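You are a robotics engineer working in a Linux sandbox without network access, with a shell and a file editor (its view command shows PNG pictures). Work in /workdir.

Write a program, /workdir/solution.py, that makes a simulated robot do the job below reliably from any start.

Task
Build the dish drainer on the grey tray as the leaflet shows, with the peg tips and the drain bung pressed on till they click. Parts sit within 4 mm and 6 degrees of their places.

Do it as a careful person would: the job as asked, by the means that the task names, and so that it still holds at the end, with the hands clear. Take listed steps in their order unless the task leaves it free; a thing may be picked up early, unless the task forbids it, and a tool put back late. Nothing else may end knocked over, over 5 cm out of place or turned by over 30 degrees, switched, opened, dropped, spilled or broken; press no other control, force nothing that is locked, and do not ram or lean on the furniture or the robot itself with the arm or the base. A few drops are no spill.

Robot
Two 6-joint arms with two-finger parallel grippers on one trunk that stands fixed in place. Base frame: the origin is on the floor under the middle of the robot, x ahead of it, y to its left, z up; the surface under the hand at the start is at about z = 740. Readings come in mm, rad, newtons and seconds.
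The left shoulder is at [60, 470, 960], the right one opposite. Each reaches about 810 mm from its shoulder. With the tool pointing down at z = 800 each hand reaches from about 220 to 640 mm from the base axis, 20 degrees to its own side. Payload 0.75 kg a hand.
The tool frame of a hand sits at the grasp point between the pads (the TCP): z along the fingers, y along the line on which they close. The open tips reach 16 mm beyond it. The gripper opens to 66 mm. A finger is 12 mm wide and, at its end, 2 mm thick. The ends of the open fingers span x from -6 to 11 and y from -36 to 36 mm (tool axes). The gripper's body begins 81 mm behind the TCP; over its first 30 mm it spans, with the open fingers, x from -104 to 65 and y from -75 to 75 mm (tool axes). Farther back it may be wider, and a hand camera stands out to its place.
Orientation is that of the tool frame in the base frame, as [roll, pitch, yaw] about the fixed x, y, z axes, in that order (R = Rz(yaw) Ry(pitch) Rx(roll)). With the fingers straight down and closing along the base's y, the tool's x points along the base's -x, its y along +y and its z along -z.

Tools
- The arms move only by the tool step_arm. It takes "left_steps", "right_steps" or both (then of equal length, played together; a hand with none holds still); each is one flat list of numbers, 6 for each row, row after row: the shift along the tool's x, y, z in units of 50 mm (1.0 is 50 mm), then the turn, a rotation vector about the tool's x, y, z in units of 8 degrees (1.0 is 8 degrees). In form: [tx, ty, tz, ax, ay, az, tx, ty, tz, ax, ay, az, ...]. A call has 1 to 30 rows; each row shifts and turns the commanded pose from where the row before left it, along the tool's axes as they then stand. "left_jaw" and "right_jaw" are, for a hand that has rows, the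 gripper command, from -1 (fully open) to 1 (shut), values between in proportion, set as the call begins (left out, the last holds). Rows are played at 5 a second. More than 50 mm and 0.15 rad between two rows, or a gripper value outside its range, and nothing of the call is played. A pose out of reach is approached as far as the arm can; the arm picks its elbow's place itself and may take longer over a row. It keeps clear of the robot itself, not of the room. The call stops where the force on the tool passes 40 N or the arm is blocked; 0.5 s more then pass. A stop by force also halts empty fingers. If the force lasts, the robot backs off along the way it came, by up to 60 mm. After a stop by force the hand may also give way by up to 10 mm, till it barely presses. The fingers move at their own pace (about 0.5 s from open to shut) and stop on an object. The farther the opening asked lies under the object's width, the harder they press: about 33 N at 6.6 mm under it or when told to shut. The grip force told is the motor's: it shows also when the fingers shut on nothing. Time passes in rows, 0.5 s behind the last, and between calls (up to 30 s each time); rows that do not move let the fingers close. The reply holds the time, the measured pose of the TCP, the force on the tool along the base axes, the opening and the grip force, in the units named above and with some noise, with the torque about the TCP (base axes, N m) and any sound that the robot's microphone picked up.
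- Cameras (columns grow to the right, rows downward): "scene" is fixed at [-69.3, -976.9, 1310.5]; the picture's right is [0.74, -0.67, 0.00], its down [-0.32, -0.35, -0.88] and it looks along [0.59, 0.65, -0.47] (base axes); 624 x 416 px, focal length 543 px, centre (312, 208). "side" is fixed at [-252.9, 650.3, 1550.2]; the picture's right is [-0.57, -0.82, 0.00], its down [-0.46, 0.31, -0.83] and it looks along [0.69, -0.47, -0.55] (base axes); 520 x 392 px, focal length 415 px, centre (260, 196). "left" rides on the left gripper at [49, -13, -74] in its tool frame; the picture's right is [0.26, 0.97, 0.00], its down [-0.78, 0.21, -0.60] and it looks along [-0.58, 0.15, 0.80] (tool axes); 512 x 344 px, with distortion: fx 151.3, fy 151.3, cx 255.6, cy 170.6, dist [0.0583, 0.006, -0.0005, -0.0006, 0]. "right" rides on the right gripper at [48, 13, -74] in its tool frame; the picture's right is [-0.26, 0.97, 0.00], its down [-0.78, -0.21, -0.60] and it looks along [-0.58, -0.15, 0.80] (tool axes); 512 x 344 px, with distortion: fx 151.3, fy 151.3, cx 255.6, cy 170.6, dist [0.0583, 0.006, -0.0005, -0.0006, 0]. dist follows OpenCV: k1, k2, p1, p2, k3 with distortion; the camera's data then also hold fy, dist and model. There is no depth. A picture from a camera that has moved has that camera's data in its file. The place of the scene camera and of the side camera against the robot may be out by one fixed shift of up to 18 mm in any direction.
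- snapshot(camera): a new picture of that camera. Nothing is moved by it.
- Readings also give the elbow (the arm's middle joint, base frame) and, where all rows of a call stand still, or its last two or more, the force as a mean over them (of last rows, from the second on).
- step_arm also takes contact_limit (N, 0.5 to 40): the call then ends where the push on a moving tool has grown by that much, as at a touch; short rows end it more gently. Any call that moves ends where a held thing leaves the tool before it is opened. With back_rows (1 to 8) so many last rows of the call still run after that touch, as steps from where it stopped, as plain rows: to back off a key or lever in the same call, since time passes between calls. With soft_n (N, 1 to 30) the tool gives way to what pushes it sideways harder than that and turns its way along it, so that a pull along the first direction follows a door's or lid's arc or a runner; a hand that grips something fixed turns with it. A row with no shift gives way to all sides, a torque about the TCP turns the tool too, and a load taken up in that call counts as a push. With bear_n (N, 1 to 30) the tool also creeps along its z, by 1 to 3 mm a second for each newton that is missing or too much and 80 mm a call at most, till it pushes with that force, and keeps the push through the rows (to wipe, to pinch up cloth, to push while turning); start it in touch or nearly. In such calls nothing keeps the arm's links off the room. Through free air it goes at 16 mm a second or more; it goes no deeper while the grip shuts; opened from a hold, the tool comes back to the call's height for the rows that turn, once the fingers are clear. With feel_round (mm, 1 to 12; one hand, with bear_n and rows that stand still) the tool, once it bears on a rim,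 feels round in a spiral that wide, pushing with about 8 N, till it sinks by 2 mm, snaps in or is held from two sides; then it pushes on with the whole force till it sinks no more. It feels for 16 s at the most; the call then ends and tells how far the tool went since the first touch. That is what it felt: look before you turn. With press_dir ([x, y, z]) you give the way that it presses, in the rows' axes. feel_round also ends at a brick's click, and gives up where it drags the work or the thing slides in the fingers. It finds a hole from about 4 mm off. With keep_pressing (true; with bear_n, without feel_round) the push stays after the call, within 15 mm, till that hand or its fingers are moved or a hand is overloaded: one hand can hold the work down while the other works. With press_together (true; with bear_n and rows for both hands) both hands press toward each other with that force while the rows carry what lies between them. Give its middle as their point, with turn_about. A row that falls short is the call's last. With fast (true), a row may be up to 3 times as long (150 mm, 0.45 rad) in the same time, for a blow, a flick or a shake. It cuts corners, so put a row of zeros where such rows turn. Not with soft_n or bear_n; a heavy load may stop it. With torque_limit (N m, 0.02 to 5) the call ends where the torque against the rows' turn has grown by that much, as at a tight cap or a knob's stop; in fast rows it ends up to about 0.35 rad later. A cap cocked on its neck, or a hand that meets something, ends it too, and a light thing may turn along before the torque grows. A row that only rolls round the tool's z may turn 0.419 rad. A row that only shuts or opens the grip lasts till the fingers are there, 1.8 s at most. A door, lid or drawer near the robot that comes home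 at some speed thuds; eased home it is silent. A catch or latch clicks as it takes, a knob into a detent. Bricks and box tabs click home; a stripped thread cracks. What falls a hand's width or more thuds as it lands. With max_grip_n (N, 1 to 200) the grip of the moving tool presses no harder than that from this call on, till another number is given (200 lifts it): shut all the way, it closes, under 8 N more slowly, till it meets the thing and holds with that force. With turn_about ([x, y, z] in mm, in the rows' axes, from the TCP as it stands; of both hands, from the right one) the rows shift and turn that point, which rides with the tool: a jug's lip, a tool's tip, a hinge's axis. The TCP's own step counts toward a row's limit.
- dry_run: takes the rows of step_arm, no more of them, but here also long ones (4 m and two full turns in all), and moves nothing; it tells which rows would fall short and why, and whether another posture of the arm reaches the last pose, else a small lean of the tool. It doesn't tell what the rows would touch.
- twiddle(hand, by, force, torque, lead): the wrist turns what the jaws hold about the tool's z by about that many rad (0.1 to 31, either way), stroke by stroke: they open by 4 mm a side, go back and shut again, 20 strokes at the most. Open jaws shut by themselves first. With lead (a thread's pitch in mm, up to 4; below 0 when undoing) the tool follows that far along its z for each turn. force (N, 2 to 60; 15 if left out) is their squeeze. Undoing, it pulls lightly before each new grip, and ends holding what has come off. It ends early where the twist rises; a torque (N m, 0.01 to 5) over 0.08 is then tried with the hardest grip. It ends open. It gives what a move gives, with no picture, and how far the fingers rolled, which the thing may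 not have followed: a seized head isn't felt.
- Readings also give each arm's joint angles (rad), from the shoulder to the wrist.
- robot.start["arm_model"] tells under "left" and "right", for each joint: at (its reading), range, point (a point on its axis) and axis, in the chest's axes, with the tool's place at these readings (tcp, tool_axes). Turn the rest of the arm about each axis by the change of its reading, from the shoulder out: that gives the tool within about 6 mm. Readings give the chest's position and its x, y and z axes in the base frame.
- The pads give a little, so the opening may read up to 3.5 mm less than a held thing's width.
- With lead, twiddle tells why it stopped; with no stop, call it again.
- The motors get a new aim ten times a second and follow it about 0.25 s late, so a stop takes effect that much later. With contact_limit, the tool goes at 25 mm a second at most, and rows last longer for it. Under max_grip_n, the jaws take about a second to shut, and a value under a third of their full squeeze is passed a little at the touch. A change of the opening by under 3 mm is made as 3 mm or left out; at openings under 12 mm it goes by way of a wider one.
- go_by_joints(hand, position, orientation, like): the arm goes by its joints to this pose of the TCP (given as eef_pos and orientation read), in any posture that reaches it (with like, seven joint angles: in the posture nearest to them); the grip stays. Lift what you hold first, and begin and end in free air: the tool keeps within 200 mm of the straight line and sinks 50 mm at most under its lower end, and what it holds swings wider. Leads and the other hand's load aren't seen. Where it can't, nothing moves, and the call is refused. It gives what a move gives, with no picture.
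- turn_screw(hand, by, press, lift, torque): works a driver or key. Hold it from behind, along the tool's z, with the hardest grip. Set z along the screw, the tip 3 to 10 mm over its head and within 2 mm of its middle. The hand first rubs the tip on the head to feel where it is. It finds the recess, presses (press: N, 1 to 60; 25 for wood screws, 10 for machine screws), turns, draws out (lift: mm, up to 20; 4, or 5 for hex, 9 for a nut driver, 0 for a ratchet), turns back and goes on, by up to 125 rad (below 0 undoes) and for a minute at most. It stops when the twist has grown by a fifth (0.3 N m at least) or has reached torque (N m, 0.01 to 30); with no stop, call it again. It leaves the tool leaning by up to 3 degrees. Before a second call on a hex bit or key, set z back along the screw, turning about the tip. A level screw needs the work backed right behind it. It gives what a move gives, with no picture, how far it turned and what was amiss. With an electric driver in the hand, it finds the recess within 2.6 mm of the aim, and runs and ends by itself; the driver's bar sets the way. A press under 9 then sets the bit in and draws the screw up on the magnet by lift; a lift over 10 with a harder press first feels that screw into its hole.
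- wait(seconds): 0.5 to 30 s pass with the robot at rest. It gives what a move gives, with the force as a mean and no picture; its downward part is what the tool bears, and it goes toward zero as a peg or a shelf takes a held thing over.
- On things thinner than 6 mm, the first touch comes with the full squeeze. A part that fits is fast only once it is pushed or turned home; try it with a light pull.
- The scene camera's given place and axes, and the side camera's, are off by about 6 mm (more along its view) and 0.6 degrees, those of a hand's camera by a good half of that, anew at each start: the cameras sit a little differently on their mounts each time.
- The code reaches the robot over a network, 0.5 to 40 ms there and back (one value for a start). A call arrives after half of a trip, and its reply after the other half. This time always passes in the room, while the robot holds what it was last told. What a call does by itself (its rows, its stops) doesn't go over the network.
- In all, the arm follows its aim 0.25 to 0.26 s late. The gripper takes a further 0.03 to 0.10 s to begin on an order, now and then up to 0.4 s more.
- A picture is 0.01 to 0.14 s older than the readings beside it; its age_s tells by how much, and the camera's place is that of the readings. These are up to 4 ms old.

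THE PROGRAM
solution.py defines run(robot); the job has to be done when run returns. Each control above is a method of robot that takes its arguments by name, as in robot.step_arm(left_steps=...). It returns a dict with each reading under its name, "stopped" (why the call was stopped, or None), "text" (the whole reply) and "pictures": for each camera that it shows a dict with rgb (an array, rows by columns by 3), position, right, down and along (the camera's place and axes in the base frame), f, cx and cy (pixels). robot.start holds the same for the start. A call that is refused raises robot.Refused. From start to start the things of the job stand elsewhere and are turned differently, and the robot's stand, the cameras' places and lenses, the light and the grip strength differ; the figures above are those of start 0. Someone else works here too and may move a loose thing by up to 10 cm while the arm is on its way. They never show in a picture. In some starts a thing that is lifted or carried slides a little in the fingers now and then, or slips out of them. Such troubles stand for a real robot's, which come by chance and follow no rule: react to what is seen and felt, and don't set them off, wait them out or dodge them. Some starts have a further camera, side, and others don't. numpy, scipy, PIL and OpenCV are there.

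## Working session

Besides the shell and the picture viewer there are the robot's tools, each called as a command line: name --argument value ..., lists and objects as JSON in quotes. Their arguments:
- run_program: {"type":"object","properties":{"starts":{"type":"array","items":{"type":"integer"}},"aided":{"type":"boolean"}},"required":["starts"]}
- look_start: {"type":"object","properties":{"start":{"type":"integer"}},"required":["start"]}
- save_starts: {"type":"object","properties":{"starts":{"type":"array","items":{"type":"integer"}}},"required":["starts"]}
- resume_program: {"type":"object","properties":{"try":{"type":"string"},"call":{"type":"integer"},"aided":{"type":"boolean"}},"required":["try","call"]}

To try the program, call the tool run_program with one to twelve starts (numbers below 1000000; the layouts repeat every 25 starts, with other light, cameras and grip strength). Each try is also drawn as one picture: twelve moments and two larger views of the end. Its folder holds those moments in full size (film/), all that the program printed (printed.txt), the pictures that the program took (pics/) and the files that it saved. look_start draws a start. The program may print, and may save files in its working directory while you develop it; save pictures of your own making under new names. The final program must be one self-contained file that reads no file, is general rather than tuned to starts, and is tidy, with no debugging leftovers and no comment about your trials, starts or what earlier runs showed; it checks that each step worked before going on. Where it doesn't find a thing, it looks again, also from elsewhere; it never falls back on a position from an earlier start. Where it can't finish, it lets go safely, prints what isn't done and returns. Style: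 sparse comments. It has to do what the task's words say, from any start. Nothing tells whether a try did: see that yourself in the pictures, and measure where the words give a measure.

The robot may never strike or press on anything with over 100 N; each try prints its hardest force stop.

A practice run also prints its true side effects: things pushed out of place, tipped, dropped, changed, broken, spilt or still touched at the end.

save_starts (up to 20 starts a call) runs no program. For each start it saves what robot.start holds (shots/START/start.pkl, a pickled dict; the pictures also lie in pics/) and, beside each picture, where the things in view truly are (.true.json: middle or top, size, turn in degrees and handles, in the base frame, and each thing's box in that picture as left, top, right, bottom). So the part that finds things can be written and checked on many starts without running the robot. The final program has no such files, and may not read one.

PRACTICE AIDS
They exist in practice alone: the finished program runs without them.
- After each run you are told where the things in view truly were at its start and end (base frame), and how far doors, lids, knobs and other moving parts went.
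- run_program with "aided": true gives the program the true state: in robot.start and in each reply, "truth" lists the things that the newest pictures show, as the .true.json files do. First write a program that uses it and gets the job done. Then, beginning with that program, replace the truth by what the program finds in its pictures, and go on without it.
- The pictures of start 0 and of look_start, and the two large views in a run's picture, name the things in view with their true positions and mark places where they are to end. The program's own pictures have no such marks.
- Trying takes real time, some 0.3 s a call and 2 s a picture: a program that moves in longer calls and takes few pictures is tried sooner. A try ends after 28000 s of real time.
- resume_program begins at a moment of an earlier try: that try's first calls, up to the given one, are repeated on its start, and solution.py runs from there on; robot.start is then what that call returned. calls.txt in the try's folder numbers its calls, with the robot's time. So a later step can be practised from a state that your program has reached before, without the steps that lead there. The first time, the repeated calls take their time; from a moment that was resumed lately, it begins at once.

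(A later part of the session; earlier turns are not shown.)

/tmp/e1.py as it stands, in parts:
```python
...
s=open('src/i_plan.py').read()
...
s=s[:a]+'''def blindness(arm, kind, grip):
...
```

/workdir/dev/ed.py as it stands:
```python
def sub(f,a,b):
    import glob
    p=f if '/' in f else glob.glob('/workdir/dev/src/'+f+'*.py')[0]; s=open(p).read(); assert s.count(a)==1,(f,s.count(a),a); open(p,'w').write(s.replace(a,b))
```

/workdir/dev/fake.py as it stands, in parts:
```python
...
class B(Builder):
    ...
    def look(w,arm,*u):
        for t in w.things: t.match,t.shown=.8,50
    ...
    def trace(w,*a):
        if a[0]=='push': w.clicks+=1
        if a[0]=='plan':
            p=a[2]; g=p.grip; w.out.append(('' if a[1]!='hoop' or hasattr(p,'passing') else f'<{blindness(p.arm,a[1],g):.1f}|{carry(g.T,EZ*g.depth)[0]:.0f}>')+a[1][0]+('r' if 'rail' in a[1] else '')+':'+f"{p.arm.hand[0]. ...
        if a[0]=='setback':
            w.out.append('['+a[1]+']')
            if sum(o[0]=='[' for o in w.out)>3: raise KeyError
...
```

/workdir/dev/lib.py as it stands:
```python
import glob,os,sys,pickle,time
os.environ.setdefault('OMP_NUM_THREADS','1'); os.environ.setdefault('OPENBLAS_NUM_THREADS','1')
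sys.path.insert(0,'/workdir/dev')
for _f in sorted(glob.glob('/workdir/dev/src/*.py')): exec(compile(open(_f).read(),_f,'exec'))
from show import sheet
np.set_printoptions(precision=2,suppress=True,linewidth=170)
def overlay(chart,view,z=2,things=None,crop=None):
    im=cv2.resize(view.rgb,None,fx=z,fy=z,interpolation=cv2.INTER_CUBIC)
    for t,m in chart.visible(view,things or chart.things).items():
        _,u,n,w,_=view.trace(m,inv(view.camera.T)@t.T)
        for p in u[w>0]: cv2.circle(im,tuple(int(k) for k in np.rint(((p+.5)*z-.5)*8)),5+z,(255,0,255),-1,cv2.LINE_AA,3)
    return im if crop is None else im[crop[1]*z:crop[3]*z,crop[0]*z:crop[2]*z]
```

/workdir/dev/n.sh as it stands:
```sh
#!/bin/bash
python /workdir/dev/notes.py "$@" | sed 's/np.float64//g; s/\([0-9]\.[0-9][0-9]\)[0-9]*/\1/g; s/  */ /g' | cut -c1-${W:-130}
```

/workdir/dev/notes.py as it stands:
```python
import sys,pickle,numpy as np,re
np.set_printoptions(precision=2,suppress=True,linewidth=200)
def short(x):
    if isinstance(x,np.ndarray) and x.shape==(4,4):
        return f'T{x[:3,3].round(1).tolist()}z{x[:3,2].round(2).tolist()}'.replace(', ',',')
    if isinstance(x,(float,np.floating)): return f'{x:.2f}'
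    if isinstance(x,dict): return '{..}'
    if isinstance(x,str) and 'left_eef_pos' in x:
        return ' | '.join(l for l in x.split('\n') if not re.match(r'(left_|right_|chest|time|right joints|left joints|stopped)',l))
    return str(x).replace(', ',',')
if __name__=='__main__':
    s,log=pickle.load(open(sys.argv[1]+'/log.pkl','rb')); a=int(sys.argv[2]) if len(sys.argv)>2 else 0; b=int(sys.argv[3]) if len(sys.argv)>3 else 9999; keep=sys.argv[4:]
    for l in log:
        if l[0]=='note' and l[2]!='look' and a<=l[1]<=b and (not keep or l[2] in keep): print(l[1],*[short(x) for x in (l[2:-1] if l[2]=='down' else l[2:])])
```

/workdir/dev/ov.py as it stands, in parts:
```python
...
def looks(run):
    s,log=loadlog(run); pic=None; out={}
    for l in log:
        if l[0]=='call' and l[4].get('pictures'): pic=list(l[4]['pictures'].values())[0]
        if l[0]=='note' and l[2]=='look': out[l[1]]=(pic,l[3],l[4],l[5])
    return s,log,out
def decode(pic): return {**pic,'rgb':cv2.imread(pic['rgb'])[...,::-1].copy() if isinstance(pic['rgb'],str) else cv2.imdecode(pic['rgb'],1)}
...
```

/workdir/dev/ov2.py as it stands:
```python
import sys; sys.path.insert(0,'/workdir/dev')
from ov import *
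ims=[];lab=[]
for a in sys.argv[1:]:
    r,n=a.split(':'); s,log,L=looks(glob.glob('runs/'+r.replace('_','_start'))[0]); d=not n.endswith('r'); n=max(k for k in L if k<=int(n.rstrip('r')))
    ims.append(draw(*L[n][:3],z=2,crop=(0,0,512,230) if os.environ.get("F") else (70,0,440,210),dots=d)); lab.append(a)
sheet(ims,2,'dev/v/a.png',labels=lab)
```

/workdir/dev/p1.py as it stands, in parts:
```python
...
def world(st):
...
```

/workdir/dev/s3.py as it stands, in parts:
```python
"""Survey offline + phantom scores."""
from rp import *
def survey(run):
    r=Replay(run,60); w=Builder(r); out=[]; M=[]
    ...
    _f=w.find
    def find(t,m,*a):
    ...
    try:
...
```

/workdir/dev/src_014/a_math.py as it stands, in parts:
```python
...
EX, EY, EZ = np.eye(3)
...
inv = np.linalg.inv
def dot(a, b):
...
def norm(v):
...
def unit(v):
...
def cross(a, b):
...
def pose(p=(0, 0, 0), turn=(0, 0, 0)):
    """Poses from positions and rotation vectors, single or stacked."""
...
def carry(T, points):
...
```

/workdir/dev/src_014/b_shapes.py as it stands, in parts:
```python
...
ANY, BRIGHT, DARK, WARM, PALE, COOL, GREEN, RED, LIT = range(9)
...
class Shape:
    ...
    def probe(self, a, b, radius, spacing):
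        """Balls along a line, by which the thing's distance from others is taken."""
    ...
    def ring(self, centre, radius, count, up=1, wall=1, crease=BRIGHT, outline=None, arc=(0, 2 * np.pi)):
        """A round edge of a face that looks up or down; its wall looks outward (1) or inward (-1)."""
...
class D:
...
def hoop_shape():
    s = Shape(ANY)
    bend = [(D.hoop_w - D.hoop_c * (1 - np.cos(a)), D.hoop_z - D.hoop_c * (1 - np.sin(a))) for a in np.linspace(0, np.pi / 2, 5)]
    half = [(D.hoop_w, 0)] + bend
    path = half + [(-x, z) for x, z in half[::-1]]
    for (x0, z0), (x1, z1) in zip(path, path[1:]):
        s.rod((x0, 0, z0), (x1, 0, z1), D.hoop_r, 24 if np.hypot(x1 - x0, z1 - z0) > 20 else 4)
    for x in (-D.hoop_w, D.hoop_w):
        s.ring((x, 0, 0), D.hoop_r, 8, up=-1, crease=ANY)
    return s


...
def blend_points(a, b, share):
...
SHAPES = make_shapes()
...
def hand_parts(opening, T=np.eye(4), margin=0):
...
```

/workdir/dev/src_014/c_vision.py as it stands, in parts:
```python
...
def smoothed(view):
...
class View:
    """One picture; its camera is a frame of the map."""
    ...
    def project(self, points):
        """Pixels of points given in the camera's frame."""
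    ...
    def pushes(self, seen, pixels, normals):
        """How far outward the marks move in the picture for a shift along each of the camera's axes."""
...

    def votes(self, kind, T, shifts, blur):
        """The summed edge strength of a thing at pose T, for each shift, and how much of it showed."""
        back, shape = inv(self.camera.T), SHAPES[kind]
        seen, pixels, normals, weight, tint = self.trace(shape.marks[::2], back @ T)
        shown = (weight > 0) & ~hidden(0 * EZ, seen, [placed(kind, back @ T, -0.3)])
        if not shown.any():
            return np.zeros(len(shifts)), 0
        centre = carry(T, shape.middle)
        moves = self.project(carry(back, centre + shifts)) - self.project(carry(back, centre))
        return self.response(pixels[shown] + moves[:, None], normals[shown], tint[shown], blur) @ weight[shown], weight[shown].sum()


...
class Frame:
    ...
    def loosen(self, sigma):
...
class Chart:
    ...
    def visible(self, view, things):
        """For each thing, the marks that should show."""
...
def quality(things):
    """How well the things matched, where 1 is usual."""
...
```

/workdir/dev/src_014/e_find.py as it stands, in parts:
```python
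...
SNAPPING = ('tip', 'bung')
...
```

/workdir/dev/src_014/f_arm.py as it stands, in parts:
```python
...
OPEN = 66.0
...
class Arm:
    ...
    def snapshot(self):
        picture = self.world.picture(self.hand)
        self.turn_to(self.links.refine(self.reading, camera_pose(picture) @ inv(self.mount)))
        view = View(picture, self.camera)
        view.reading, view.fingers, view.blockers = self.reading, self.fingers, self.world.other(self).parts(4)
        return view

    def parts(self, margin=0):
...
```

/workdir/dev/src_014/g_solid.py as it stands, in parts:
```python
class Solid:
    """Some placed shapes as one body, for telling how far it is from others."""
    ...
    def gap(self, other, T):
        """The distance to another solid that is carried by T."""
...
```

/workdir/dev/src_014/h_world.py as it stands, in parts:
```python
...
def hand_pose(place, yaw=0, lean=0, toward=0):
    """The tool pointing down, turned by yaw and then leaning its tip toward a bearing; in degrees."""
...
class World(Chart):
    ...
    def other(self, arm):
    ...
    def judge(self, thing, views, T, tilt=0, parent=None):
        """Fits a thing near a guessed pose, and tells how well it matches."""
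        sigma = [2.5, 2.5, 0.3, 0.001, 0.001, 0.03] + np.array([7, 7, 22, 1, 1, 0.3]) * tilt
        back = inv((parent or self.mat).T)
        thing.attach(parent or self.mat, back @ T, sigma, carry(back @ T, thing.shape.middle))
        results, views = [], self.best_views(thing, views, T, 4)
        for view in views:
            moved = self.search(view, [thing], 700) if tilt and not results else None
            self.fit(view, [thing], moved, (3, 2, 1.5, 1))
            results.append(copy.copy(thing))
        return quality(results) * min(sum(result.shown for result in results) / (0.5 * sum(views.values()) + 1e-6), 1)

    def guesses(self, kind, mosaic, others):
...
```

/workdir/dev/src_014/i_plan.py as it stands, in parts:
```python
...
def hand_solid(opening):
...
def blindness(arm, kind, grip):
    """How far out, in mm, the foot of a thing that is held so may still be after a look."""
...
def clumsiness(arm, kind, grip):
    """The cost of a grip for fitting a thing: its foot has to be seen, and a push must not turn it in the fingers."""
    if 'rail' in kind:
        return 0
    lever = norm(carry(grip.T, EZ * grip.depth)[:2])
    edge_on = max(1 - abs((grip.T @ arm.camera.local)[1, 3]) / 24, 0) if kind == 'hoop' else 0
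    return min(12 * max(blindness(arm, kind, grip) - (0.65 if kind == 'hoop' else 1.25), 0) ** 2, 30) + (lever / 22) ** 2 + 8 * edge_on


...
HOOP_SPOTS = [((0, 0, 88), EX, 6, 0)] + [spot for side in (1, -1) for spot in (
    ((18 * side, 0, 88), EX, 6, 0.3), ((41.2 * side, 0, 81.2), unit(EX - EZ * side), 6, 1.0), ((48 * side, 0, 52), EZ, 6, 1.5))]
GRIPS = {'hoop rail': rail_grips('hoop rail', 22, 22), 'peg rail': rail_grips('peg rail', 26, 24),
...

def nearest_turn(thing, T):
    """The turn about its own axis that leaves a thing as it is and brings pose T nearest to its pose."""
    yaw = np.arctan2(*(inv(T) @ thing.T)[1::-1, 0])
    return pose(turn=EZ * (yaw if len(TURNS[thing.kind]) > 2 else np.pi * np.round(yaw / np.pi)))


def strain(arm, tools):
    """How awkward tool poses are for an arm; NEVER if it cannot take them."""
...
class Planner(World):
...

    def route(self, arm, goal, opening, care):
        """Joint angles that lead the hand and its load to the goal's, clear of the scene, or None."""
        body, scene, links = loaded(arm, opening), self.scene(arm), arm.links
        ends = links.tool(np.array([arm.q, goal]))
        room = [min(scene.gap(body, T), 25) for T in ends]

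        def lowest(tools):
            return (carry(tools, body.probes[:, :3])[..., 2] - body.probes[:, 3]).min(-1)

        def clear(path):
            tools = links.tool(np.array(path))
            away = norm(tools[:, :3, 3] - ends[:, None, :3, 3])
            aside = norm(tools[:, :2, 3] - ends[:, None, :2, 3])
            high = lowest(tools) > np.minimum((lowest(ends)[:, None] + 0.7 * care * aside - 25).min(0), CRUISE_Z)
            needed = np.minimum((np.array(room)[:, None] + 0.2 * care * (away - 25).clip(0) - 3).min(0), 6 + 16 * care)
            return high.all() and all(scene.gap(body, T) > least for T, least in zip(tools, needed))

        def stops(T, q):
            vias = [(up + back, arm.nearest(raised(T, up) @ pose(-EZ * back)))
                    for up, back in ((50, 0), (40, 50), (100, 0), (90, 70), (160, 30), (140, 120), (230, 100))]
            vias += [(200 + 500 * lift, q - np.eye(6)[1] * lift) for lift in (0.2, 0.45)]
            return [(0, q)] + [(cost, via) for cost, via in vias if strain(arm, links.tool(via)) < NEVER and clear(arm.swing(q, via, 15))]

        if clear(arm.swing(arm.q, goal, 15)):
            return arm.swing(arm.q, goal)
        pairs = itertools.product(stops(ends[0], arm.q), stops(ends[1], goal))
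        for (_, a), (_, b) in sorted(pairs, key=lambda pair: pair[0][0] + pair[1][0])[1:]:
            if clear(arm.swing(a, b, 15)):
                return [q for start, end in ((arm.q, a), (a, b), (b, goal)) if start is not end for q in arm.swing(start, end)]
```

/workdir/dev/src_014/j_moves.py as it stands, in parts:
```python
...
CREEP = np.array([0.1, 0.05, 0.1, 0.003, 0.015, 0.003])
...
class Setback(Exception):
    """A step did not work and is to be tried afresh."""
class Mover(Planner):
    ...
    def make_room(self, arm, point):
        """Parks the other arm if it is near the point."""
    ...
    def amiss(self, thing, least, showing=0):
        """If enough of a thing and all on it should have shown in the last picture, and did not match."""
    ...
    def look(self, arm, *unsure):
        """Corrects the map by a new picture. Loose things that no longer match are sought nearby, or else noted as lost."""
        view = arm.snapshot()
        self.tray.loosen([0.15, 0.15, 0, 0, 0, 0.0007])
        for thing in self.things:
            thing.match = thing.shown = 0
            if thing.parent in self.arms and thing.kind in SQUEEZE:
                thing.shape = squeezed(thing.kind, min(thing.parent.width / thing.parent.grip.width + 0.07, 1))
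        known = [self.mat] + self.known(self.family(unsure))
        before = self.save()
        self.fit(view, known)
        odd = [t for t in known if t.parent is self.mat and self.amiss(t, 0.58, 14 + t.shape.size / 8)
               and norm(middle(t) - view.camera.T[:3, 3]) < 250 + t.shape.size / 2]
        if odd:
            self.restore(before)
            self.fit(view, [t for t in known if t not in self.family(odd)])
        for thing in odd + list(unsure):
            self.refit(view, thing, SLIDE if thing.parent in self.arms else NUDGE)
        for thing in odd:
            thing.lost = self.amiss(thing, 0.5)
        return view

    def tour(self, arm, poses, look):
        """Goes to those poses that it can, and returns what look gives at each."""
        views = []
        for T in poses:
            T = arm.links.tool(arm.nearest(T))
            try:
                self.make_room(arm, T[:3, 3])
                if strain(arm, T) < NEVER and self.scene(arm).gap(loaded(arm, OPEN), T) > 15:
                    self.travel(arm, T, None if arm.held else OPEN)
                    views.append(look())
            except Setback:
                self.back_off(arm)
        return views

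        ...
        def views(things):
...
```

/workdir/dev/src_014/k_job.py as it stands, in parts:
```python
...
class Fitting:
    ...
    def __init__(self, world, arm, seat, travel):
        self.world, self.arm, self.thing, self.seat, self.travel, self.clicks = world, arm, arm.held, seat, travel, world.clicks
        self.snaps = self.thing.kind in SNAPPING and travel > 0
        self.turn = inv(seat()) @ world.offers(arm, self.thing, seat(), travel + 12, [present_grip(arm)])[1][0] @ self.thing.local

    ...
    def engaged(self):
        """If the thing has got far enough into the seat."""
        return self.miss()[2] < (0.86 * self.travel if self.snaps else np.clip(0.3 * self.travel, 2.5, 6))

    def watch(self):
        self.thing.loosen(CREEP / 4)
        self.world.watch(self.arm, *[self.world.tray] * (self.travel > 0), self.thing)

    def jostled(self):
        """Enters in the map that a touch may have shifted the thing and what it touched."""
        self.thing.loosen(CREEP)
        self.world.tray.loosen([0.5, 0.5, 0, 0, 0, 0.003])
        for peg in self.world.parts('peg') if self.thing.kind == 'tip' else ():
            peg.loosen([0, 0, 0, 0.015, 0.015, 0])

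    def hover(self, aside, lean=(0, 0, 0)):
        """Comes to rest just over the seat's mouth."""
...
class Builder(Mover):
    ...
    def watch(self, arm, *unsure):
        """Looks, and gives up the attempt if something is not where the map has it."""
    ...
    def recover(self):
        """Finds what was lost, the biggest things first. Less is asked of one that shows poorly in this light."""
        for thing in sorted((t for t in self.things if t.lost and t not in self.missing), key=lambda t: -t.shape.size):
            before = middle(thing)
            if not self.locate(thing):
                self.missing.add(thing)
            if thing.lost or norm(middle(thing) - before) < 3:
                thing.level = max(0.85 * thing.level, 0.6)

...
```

View /workdir/dev/v/a.png

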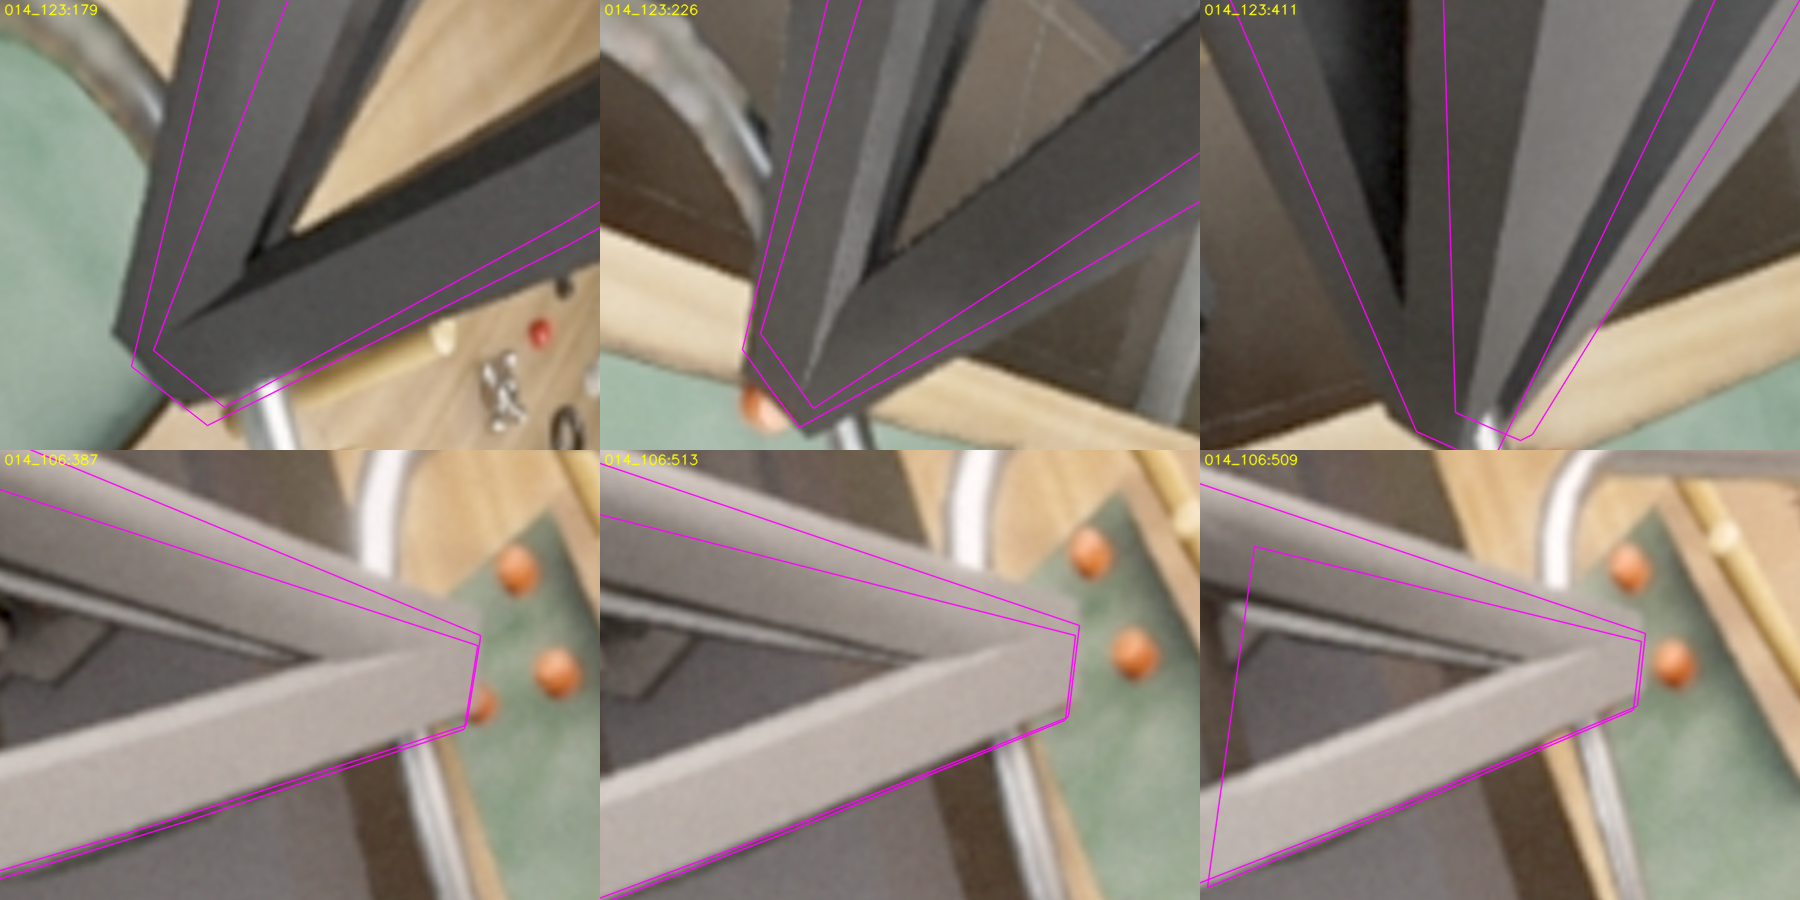

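```bash
cd /workdir; cat > dev/ed15.py <<'E'
from ed import sub
# shapes
sub('b_', "half = [(D.hoop_w, 0)] + bend", "half = [(D.hoop_w, 2)] + bend")
sub('b_', "s.ring((x, 0, 0), D.hoop_r, 8, up=-1, crease=ANY)", "s.ring((x, 0, 0.6), 1.9, 8, up=-1, crease=ANY)\n        s.probe(np.array([x, 0, 3]), np.array([x, 0, 4]), D.hoop_r, 5)")
sub('f_', "self.world.other(self).parts(4)", "self.world.other(self).parts(2.5)")
sub('i_', "((18 * side, 0, 88), EX, 6, 0.3), ((41.2 * side, 0, 81.2), unit(EX - EZ * side), 6, 1.0)", "((18 * side, 0, 88), EX, 6, 1.0), ((41.2 * side, 0, 81.2), unit(EX - EZ * side), 6, 1.5)")
# witness
sub('i_', "def nearest_turn(thing, T):", '''STANDPOINTS = np.array([(bearing, slope, distance, bearing + turn, lean) for bearing, slope, distance, turn, lean in itertools.product(
    range(0, 360, 20), (12, 26, 40), (140, 180, 230, 290), (-25, 0, 25), (25, 45, 65)) if 55 < slope + lean < 95])
SIGHTS = np.array([hand_pose(0 * EZ, 0, 90 - slope, bearing)[:3, 2] * distance for bearing, slope, distance, _, _ in STANDPOINTS])
GAZES = np.array([hand_pose(0 * EZ, yaw, lean, yaw) for _, _, _, yaw, lean in STANDPOINTS])


def nearest_turn(thing, T):''')
sub('i_', "    def route(self, arm, goal, opening, care):", '''    def side_view(self, arm):
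        """The pose from which the other hand best sees the foot of what the arm holds move along the arm's own line of sight."""
        viewer, thing, scene = self.other(arm), arm.held, self.scene()
        point, holding = carry(thing.T, EZ * 8), Solid(arm.parts() + [thing])
        blind = unit((point - arm.camera.T[:3, 3]) * [1, 1, 0])
        tools = pose(point - SIGHTS) @ GAZES @ pose(-viewer.camera.local[:3, 3])
        awkward, hope = 0.4 * strain(viewer, tools), (dot(SIGHTS, SIGHTS) / 150 / (np.abs(cross(SIGHTS, blind)[:, 2]) + 1)) ** 2
        best, view = SimpleNamespace(cost=14, tool=None), copy.copy(viewer.lens)
        for i in np.argsort(awkward + hope)[:300]:
            if awkward[i] + hope[i] < best.cost and min(scene.gap(hand_solid(OPEN), tools[i]), holding.gap(hand_solid(OPEN), tools[i]) - 12) > 22:
                view.camera, view.blockers = SimpleNamespace(T=tools[i] @ viewer.camera.local), arm.parts(4) + hand_parts(OPEN, tools[i], 3)[1:]
                marks = self.visible(view, [thing])[thing]
                seen, pixels, normals, weight, _ = view.trace(marks[marks[:, 2] < 40], inv(view.camera.T) @ thing.T)
                shows = weight @ (view.pushes(seen, pixels, normals) @ (blind @ view.camera.T[:3, :3])) ** 2
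                cost = awkward[i] + hope[i] + 3 / (shows + 0.01)
                if cost < best.cost:
                    best = SimpleNamespace(cost=cost, tool=tools[i], i=i, shows=shows)
        self.trace('side', best.cost, *([STANDPOINTS[best.i], best.shows] if best.tool is not None else []))
        return best.tool

    def route(self, arm, goal, opening, care):''')
sub('k_', "        self.snaps = self.thing.kind in SNAPPING and travel > 0\n", "        self.snaps, self.viewer = self.thing.kind in SNAPPING and travel > 0, None\n")
sub('k_', "        self.world.watch(self.arm, *[self.world.tray] * (self.travel > 0), self.thing)\n", """        self.world.watch(self.arm, *[self.world.tray] * (self.travel > 0), self.thing)
        if self.viewer:
            self.world.look(self.viewer, self.world.tray, self.thing)

    def call_viewer(self):
        \"\"\"Brings the other hand's camera up, since one camera cannot tell well how far off a thing is.\"\"\"
        T = self.world.side_view(self.arm)
        if T is not None and self.world.tour(self.world.other(self.arm), [T], list, alone=False):
            self.viewer = self.world.other(self.arm)
""")
sub('k_', "np.clip(0.3 * self.travel, 2.5, 6))", "0.3 * min(self.travel or 20, 20))")
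sub('k_', """        self.thing.loosen(CREEP)
        self.watch()
        if self.snaps:
""", """        self.thing.loosen(CREEP)
        if self.snaps or self.thing.kind == 'hoop':
            self.call_viewer()
        self.watch()
        if self.snaps:
""")
sub('j_', "    def tour(self, arm, poses, look):", "    def tour(self, arm, poses, look, alone=True):")
sub('j_', "                self.make_room(arm, T[:3, 3])\n                if strain", "                if alone:\n                    self.make_room(arm, T[:3, 3])\n                if strain")
E
PYTHONPATH=dev python dev/ed15.py; sed -i "s/        if a\[0\]=='push': w.clicks+=1/        if a[0]=='push': w.clicks+=1\n        if a[0]=='side': w.out.append(f'({a[1]:.1f}'+(f' e{a[2][1]} d{a[2][2]} s{a[3]:.1f})' if a[2:] else ')'))/; s/('' if a\[1\]!='hoop' or hasattr(p,'passing') else f'<{blindness(p.arm,a\[1\],g):.1f}|{carry(g.T,EZ\*g.depth)\[0\]:.0f}>')+//" dev/fake.py; (python dev/fake.py 0 6 18 & python dev/fake.py 10 21 23; wait)
```

```text
0 hr:R0 hr:R0 pr:R0 h:R7 (2.9 e12 d230 s39.7) h:R8 (2.3 e26 d180 s22.4) h:R12 (2.3 e26 d180 s61.5) h:L>12 h:R6 (2.5 e26 d180 s21.0) h:L>12 h:R6 (3.0 e12 d230 s28.3) h:L>11 h:R5 (3.9 e26 d230 s35.7) p:R0 p:R1 p:R3 t:R1 (3.7 e26 d230 s14.1) t:R2 (4.6 e12 d230 s7.2) t:R4 (14.0) b:R0 (14.0) c:R1 s:R0 pending 0 calls 468 rows 2064 35s
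10 hr:R0 hr:R>10 hr:L>4 hr:R1 pr:R0 h:R7 (2.9 e12 d230 s38.8) h:R7 (2.9 e12 d230 s38.8) h:R11 (4.6 e26 d180 s17.0) h:L>12 h:R6 (5.7 e26 d290 s6.9) h:L>11 h:R6 (6.1 e26 d290 s6.9) h:L>11 h:R3 (4.0 e26 d230 s13.5) p:R0 p:R1 p:R3 t:R1 (3.8 e26 d230 s13.9) t:R2 (4.6 e12 d230 s3.2) t:R4 (14.0) b:R0 (14.0) c:R1 s:R0 pending 0 calls 507 rows 2474 38s
6 hr:R3 hr:R1 pr:R0 h:L>12 h:R4 (5.8 e26 d290 s23.9) h:L12 (2.7 e12 d230 s91.7) h:L10 (3.6 e12 d230 s35.8) h:L9 (3.9 e26 d230 s63.9) h:L9 (4.5 e12 d230 s23.7) h:L9 (4.5 e12 d230 s23.7) p:R2 p:R5 p:L3 t:L_6 t:L_9 t:L_10 t:R2 (3.4 e12 d180 s7.3) t:R6 (3.1 e12 d230 s7.2) t:R5 (10.3 e12 d230 s1.0) b:R1 (5.4 e26 d290 s4.9) c:R0 s:R1 pending 0 calls 518 rows 2557 45s
21 hr:R1 hr:R6 pr:R2 h:L>11 h:R6 (2.7 e40 d180 s115.3) h:L>13 h:R3 (2.9 e26 d180 s89.9) h:L>13 h:R4 (2.3 e26 d180 s21.0) h:L>12 h:R4 (2.2 e26 d180 s21.0) h:L>12 h:R4 (2.3 e26 d180 s21.0) h:L>12 h:R7 (2.4 e26 d180 s24.2) p:R2 p:R4 p:L>6 p:R2 t:R5 (2.1 e12 d180 s12.4) t:R6 (4.1 e12 d180 s4.7) t:L_7 t:R3 (3.7 e12 d230 s4.8) b:R1 (6.2 e26 d290 s2.8) c:R0 s:R0 pending 0 calls 554 rows 2892 44s
18 hr:R0 hr:R0 pr:R0 h:R7 (2.2 e12 d180 s270.3) h:R7 (2.4 e26 d180 s30.7) h:R11 (3.0 e12 d230 s29.2) h:L>12 h:R5 (4.1 e26 d230 s13.9) h:L>11 h:R5 (4.5 e12 d290 s47.4) h:L>11 h:R5 (4.8 e12 d290 s47.4) p:R0 p:R1 p:R3 t:R2 (3.5 e12 d230 s6.8) t:R5 (2.8 e12 d180 s11.2) t:R4 (14.0) b:R1 (3.4 e12 d230 s4.7) c:R0 s:R0 pending 0 calls 479 rows 2258 36s
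23 hr:R2 hr:R3 pr:R0 h:L>13 h:R6 (1.8 e12 d180 s273.6) h:L>12 h:R6 (2.0 e12 d180 s273.6) h:L>12 h:R5 (2.8 e12 d230 s116.1) h:L>12 h:R5 (3.1 e12 d230 s28.1) h:L>12 h:R3 (3.7 e12 d230 s27.3) h:L>11 h:R5 (4.6 e12 d290 s11.7) p:L2 p:L>6 p:R2 p:L>6 p:R2 t:R2 (2.4 e12 d180 s7.1) t:L_7 t:L_9 t:R2 (5.3 e12 d230 s6.3) t:R4 (4.2 e12 d180 s1.6) b:R6 (3.1 e12 d230 s11.7) c:R2 s:R1 pending 0 calls 575 rows 2927 45s
```

```bash
cd /workdir; cat > dev/ed16.py <<'E'
from ed import sub
sub('i_', """    edge_on = max(1 - abs((grip.T @ arm.camera.local)[1, 3]) / 24, 0) if kind == 'hoop' else 0
    return min(12 * max(blindness(arm, kind, grip) - (0.65 if kind == 'hoop' else 1.25), 0) ** 2, 30) + (lever / 22) ** 2 + 8 * edge_on
""", """    eye = (grip.T @ arm.camera.local)[:3, 3]
    flat = max(1 - abs(eye[1]) / 24, 0) if kind == 'hoop' else max(0.8 - unit(eye)[2], 0) * (kind in SNAPPING)
    return min(12 * max(blindness(arm, kind, grip) - (0.65 if kind == 'hoop' else 1.25), 0) ** 2, 30) + (lever / 22) ** 2 + 8 * flat
""")
sub('k_', """        for thing in self.things:
            if thing.lost and thing not in self.missing:
                raise Setback(f'the {thing.kind} is not where it was')
""", """        for thing in self.sought() + [t for t in unsure if t.lost]:
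            raise Setback(f'the {thing.kind} is not where it was')

    def sought(self):
        \"\"\"The lost things, the biggest first; low ones wait till the hands are empty, since a load blocks the view.\"\"\"
        lost = [t for t in self.things if t.lost and t not in self.missing]
        busy = any(arm.held for arm in self.arms)
        return sorted((t for t in lost if not (busy and t.kind in SNAPPING)), key=lambda t: -t.shape.size)
""")
sub('k_', """        \"\"\"Finds what was lost, the biggest things first. Less is asked of one that shows poorly in this light.\"\"\"
        for thing in sorted((t for t in self.things if t.lost and t not in self.missing), key=lambda t: -t.shape.size):
""", """        \"\"\"Finds what was lost. Less is asked of a thing that shows poorly in this light.\"\"\"
        for thing in self.sought():
""")
sub('j_', "            thing.lost = self.amiss(thing, 0.5)\n", "            thing.lost = self.amiss(thing, 0.35 if thing is self.holder else 0.5)\n")
sub('c_', "    def votes(self, kind, T, shifts, blur):", '''    def darkness(self, thing):
        """From 0 to 1: how much of a thing's inside is far darker than the picture's bright parts."""
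        shape = thing.shape
        pixels = self.project(carry(inv(self.camera.T) @ thing.T, blend_points(shape.middle, shape.probes[:, :3], 0.5)))
        inner = cv2.remap(smoothed(self), np.float32([pixels]), None, cv2.INTER_LINEAR, borderMode=cv2.BORDER_REPLICATE).max(-1)
        return np.clip(4 - 5 * inner / np.percentile(self.rgb[:120:4, ::4].max(-1), 80), 0, 1).mean()

    def votes(self, kind, T, shifts, blur):''')
sub('h_', """        return quality(results) * min(sum(result.shown for result in results) / (0.5 * sum(views.values()) + 1e-6), 1)
""", """        dark = np.mean([view.darkness(thing) for view in views]) if thing.kind == 'bung' and views else 1
        return quality(results) * min(sum(result.shown for result in results) / (0.5 * sum(views.values()) + 1e-6), 1) * (0.4 + 0.6 * dark)
""")
E
PYTHONPATH=dev python dev/ed16.py; (python dev/s3.py 014_start110 014_start103 013_start92 012_start60 & python dev/s3.py 014_start106 014_start123 012_start51 012_start67; wait) | cut -c1-330
```

```text
014_110 tray:1.10(480,-265,-0) cup:1.05(648,-663,-3) strai:1.00(417,-660,-0) peg r:0.97(484,-583,-2) hoop :1.14(509,-532,-1) hoop :0.93(289,-280,1)@90 tip:0.93(316,-71,2) tip:0.90(315,-33,1) tip:0.89(296,19,-8) bung:0.77(309,-600,-5)@19 
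      phantoms cup:0.62(661,-305,7)@42 strai:0.47(478,-546,23)@90 peg r:0.19(545,-249,13)@90 hoop :0.39(286,-39,1)@90 tip:0.87(257,-252,0)@92 bung:0.70(692,-295,10)@138 | 58s
014_106 tray:1.06(435,-70,-0) cup:0.99(532,-508,-1) strai:0.90(282,-495,0) peg r:1.01(428,-433,-0) hoop :1.11(425,-320,-0) hoop :1.07(426,-375,0) tip:1.02(269,227,0) tip:1.02(317,210,0) tip:0.95(315,289,0) bung:0.70(360,-521,3)@10 
      phantoms cup:0.32(417,-387,22)@67 strai:0.44(410,-339,24)@101 peg r:0.13(229,171,-10) hoop :0.37(238,271,11)@90 tip:0.49(205,-98,-1)@88 bung:0.30(214,-209,-1)@58 | 63s
014_123 tray:1.05(503,-186,0) cup:0.94(607,-561,1) strai:0.98(405,-561,0) peg r:1.09(507,-484,-0) hoop :1.13(508,-370,0) hoop :1.11(507,-426,1) tip:1.01(403,27,0) tip:0.95(350,78,1) tip:0.94(331,-49,-10) bung:0.66(331,-563,-2)@8 
      phantoms cup:0.33(546,-433,48)@109 strai:0.56(600,-29,24)@91 peg r:0.27(572,-252,10)@90 hoop :0.20(327,79,1)@90 tip:0.45(293,-51,-2)@88 bung:0.65(767,-342,-2)@34 | 65s
014_103 tray:0.81(473,-265,-0) cup:0.80(603,-673,-1) strai:0.88(367,-676,0) peg r:0.94(506,-588,-0) hoop :1.08(470,-471,0) hoop :1.06(469,-527,-0) tip:0.90(335,49,0) tip:0.85(312,-47,0) tip:0.79(294,-128,-9) bung:0.89(272,-684,6)@119 
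      phantoms cup:0.28(471,-537,26)@61 strai:0.64(367,-676,4)@11 peg r:0.09(277,-551,-10) hoop :0.21(286,-544,1)@90 tip:0.28(591,-131,13)@106 bung:0.32(257,-116,2)@92 | 72s
012_51 tray:1.00(476,-209,-0) cup:1.09(642,-564,-0) strai:0.90(327,-566,0) peg r:1.08(479,-497,-0) hoop :1.17(474,-384,-0) hoop :1.09(477,-439,0) tip:1.08(360,17,0) tip:1.03(306,142,0) tip:0.99(345,231,0) bung:0.93(316,-505,0)@6 
      phantoms cup:0.33(291,-119,34)@103 strai:0.48(474,-455,32)@105 peg r:0.30(287,79,3)@90 hoop :0.37(285,121,1)@90 tip:0.28(658,-232,3)@105 bung:0.45(262,-78,6)@104 | 58s
013_92 tray:0.90(482,-257,-0) cup:0.84(654,-643,-5)@14 strai:0.83(405,-660,1) peg r:0.91(460,-580,0) hoop :1.11(478,-462,0) hoop :1.01(477,-518,1) tip:0.96(381,-34,0) tip:0.87(320,-156,1) tip:0.64(281,-61,9)@169 bung:0.75(291,-649,6)@107 
      phantoms cup:0.33(478,-479,28)@91 strai:0.57(405,-660,4)@12 peg r:0.23(403,-568,13)@90 hoop :0.29(293,60,1)@90 tip:0.41(644,-680,10)@88 bung:0.27(471,-504,24)@150 | 81s
012_67 tray:0.92(482,-256,-0) cup:0.83(656,-640,-5)@14 strai:0.81(407,-658,0) peg r:1.01(461,-578,0) hoop :1.10(479,-460,1) hoop :1.09(478,-516,1) tip:0.99(381,-32,0) tip:0.88(320,-154,1) tip:0.61(281,-59,9)@168 bung:0.64(295,-650,3)@96 
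      phantoms cup:0.32(545,-519,60)@120 strai:0.45(580,-105,24)@100 peg r:0.20(405,-566,13)@90 hoop :0.27(281,45,-10) tip:0.40(646,-677,9)@90 bung:0.43(294,-645,9)@135 | 77s
012_60 tray:0.85(480,-265,-0) cup:0.84(646,-665,-4) strai:0.85(416,-661,-0) peg r:0.91(482,-584,-1) hoop :1.03(507,-533,-0) hoop :0.82(288,-281,1)@90 tip:0.98(315,-34,1) tip:0.98(316,-72,1) tip:0.85(296,18,-10) bung:0.71(309,-601,-6)@18 
      phantoms cup:0.45(679,-275,4)@32 strai:0.44(669,-228,26)@90 peg r:0.37(492,-541,13)@90 hoop :0.33(286,-39,1)@90 tip:0.79(254,-273,0)@92 bung:0.50(687,-298,22)@170 | 69s
```

```bash
cd /workdir; cat > dev/t22.py <<'E'
from ov import *
for run in sorted(glob.glob('runs/01[34]_start*')):
    s,log,L=looks(run); first=next(l[1] for l in log if l[0]=='note' and l[2]=='surveyed'); F=[];W=[];B=[]
    for n in [k for k in L if 40<k<first+60]:
        pic,hand,st,_=L[n]; v=View(decode(pic),SimpleNamespace(T=st['arms'][hand]['camera']))
        def col(T,kind):
            sh=SHAPES[kind]; p=carry(inv(v.camera.T)@T,blend_points(sh.middle,sh.probes[:,:3],.5)); u=v.project(p)
            if p[:,2].min()<20 or u[:,1].max()>115 or u.min()<3 or u[:,0].max()>508 or norm(p[0])>330: return
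            return np.log(cv2.remap(smoothed(v),np.float32([u]),None,cv2.INTER_LINEAR)[0]+40)
        for (k,T,m,sh),lost in zip(st['things'],st['lost']):
            if k=='tip' and not lost and m>.5:
                c=col(T,k)
                if c is not None: F.append(np.median(c@[1,-2,1]))
                c=col(pose((-45,0,-10))@T,k)
                if c is not None: W.append(np.median(c@[1,-2,1]))
            if k=='bung' and m>.4:
                c=col(T,k)
                if c is not None: B.append(v.darkness(SimpleNamespace(T=T,shape=SHAPES[k])))
    q=lambda a:np.round(np.percentile(a,[0,50,100]),2) if a else None
    print(run[5:],'tip',q(F),'beside',q(W),'bung',q(B))
E
PYTHONPATH=dev python dev/t22.py
```

```text
Traceback (most recent call last):
  File "/workdir/dev/t22.py", line 1, in <module>
    from ov import *
  File "/workdir/dev/ov.py", line 2, in <module>
    from lib import *
  File "/workdir/dev/lib.py", line 4, in <module>
    for _f in sorted(glob.glob('/workdir/dev/src/*.py')): exec(compile(open(_f).read(),_f,'exec'))
                                                          ~~~~^^^^^^^^^^^^^^^^^^^^^^^^^^^^^^^^^^^^
  File "/workdir/dev/src/a_math.py", line 13, in <module>
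    import cv2
ModuleNotFoundError: No module named 'cv2'
```

```bash
cd /workdir; echo $PYTHONPATH; python dev/t22.py
```

```text
013_start76 tip [0.07 0.07 0.07] beside None bung None
013_start79 tip [0.04 0.04 0.04] beside None bung None
013_start85 tip [0.05 0.05 0.05] beside [-0.1 -0.1 -0.1] bung None
013_start87 tip None beside [-0.25 -0.25 -0.25] bung [1. 1. 1.]
013_start92 tip [0.04 0.04 0.04] beside [-0.26 -0.14 -0.02] bung None
013_start93 tip [0.06 0.06 0.06] beside [-0.2  -0.13  0.09] bung None
013_start96 tip None beside [-0.08 -0.08 -0.08] bung None
013_start98 tip [0.02 0.04 0.04] beside [0.01 0.04 0.06] bung None
014_start103 tip [0.03 0.03 0.03] beside [-0.09 -0.09 -0.09] bung None
014_start106 tip [0.01 0.02 0.03] beside [-0.22 -0.16 -0.1 ] bung [0.93 0.99 1.  ]
014_start108 tip None beside [-0.08 -0.08 -0.08] bung None
014_start110 tip [0.03 0.05 0.05] beside [-0.14 -0.02 -0.01] bung None
014_start112 tip None beside [-0.3 -0.3 -0.3] bung [0.95 0.97 0.99]
014_start118 tip [0.06 0.06 0.07] beside [-0.25 -0.2  -0.  ] bung None
014_start121 tip None beside [-0.02 -0.02 -0.02] bung None
014_start123 tip [0.05 0.05 0.05] beside None bung None
```

```bash
cd /workdir; cat > dev/ed17.py <<'E'
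from ed import sub
sub('h_', """            score = self.judge(thing, mosaic.views, T, tilt, parent) - doubt
""", """            by_leaflet = thing.kind in SNAPPING and carry(inv(self.mat.T), T[:3, 3])[0] > 85
            score = self.judge(thing, mosaic.views, T, tilt, parent) - doubt - 0.2 * by_leaflet
""")
E
python dev/ed17.py; W=150 dev/n.sh runs/014_start108 345 470 plan setback find released; python dev/ov2.py 014_108:356 014_108:362 014_108:378 014_108:380 014_108:402 014_108:421 014_108:429 014_108:431
```

```text
350 setback the hoop did not go in
354 plan hoop {..}
370 plan hoop {..}
382 setback the grip missed the hoop
388 plan hoop {..}
404 setback the grip missed the hoop
410 plan hoop {..}
423 setback the grip missed the hoop
429 plan hoop {..}
431 setback the hoop slipped out
440 find hoop 8 0.40 T[420.3,-91.2,754.6]z[-0.01,0.99,0.13] 3
444 find hoop 8 0.54 T[421.3,-90.7,754.6]z[-0.0,0.99,0.13] 2
444 find hoop 8 0.70 T[289.1,11.9,753.5]z[0.86,0.51,-0.0] 5
449 find hoop 8 0.58 T[287.4,10.7,763.5]z[0.89,0.45,-0.03] 2
449 find hoop 8 0.73 T[287.5,10.8,763.6]z[0.89,0.45,-0.03] 7
453 find hoop 8 0.77 T[287.6,10.7,763.7]z[0.89,0.45,-0.03] 2
453 plan hoop {..}
```

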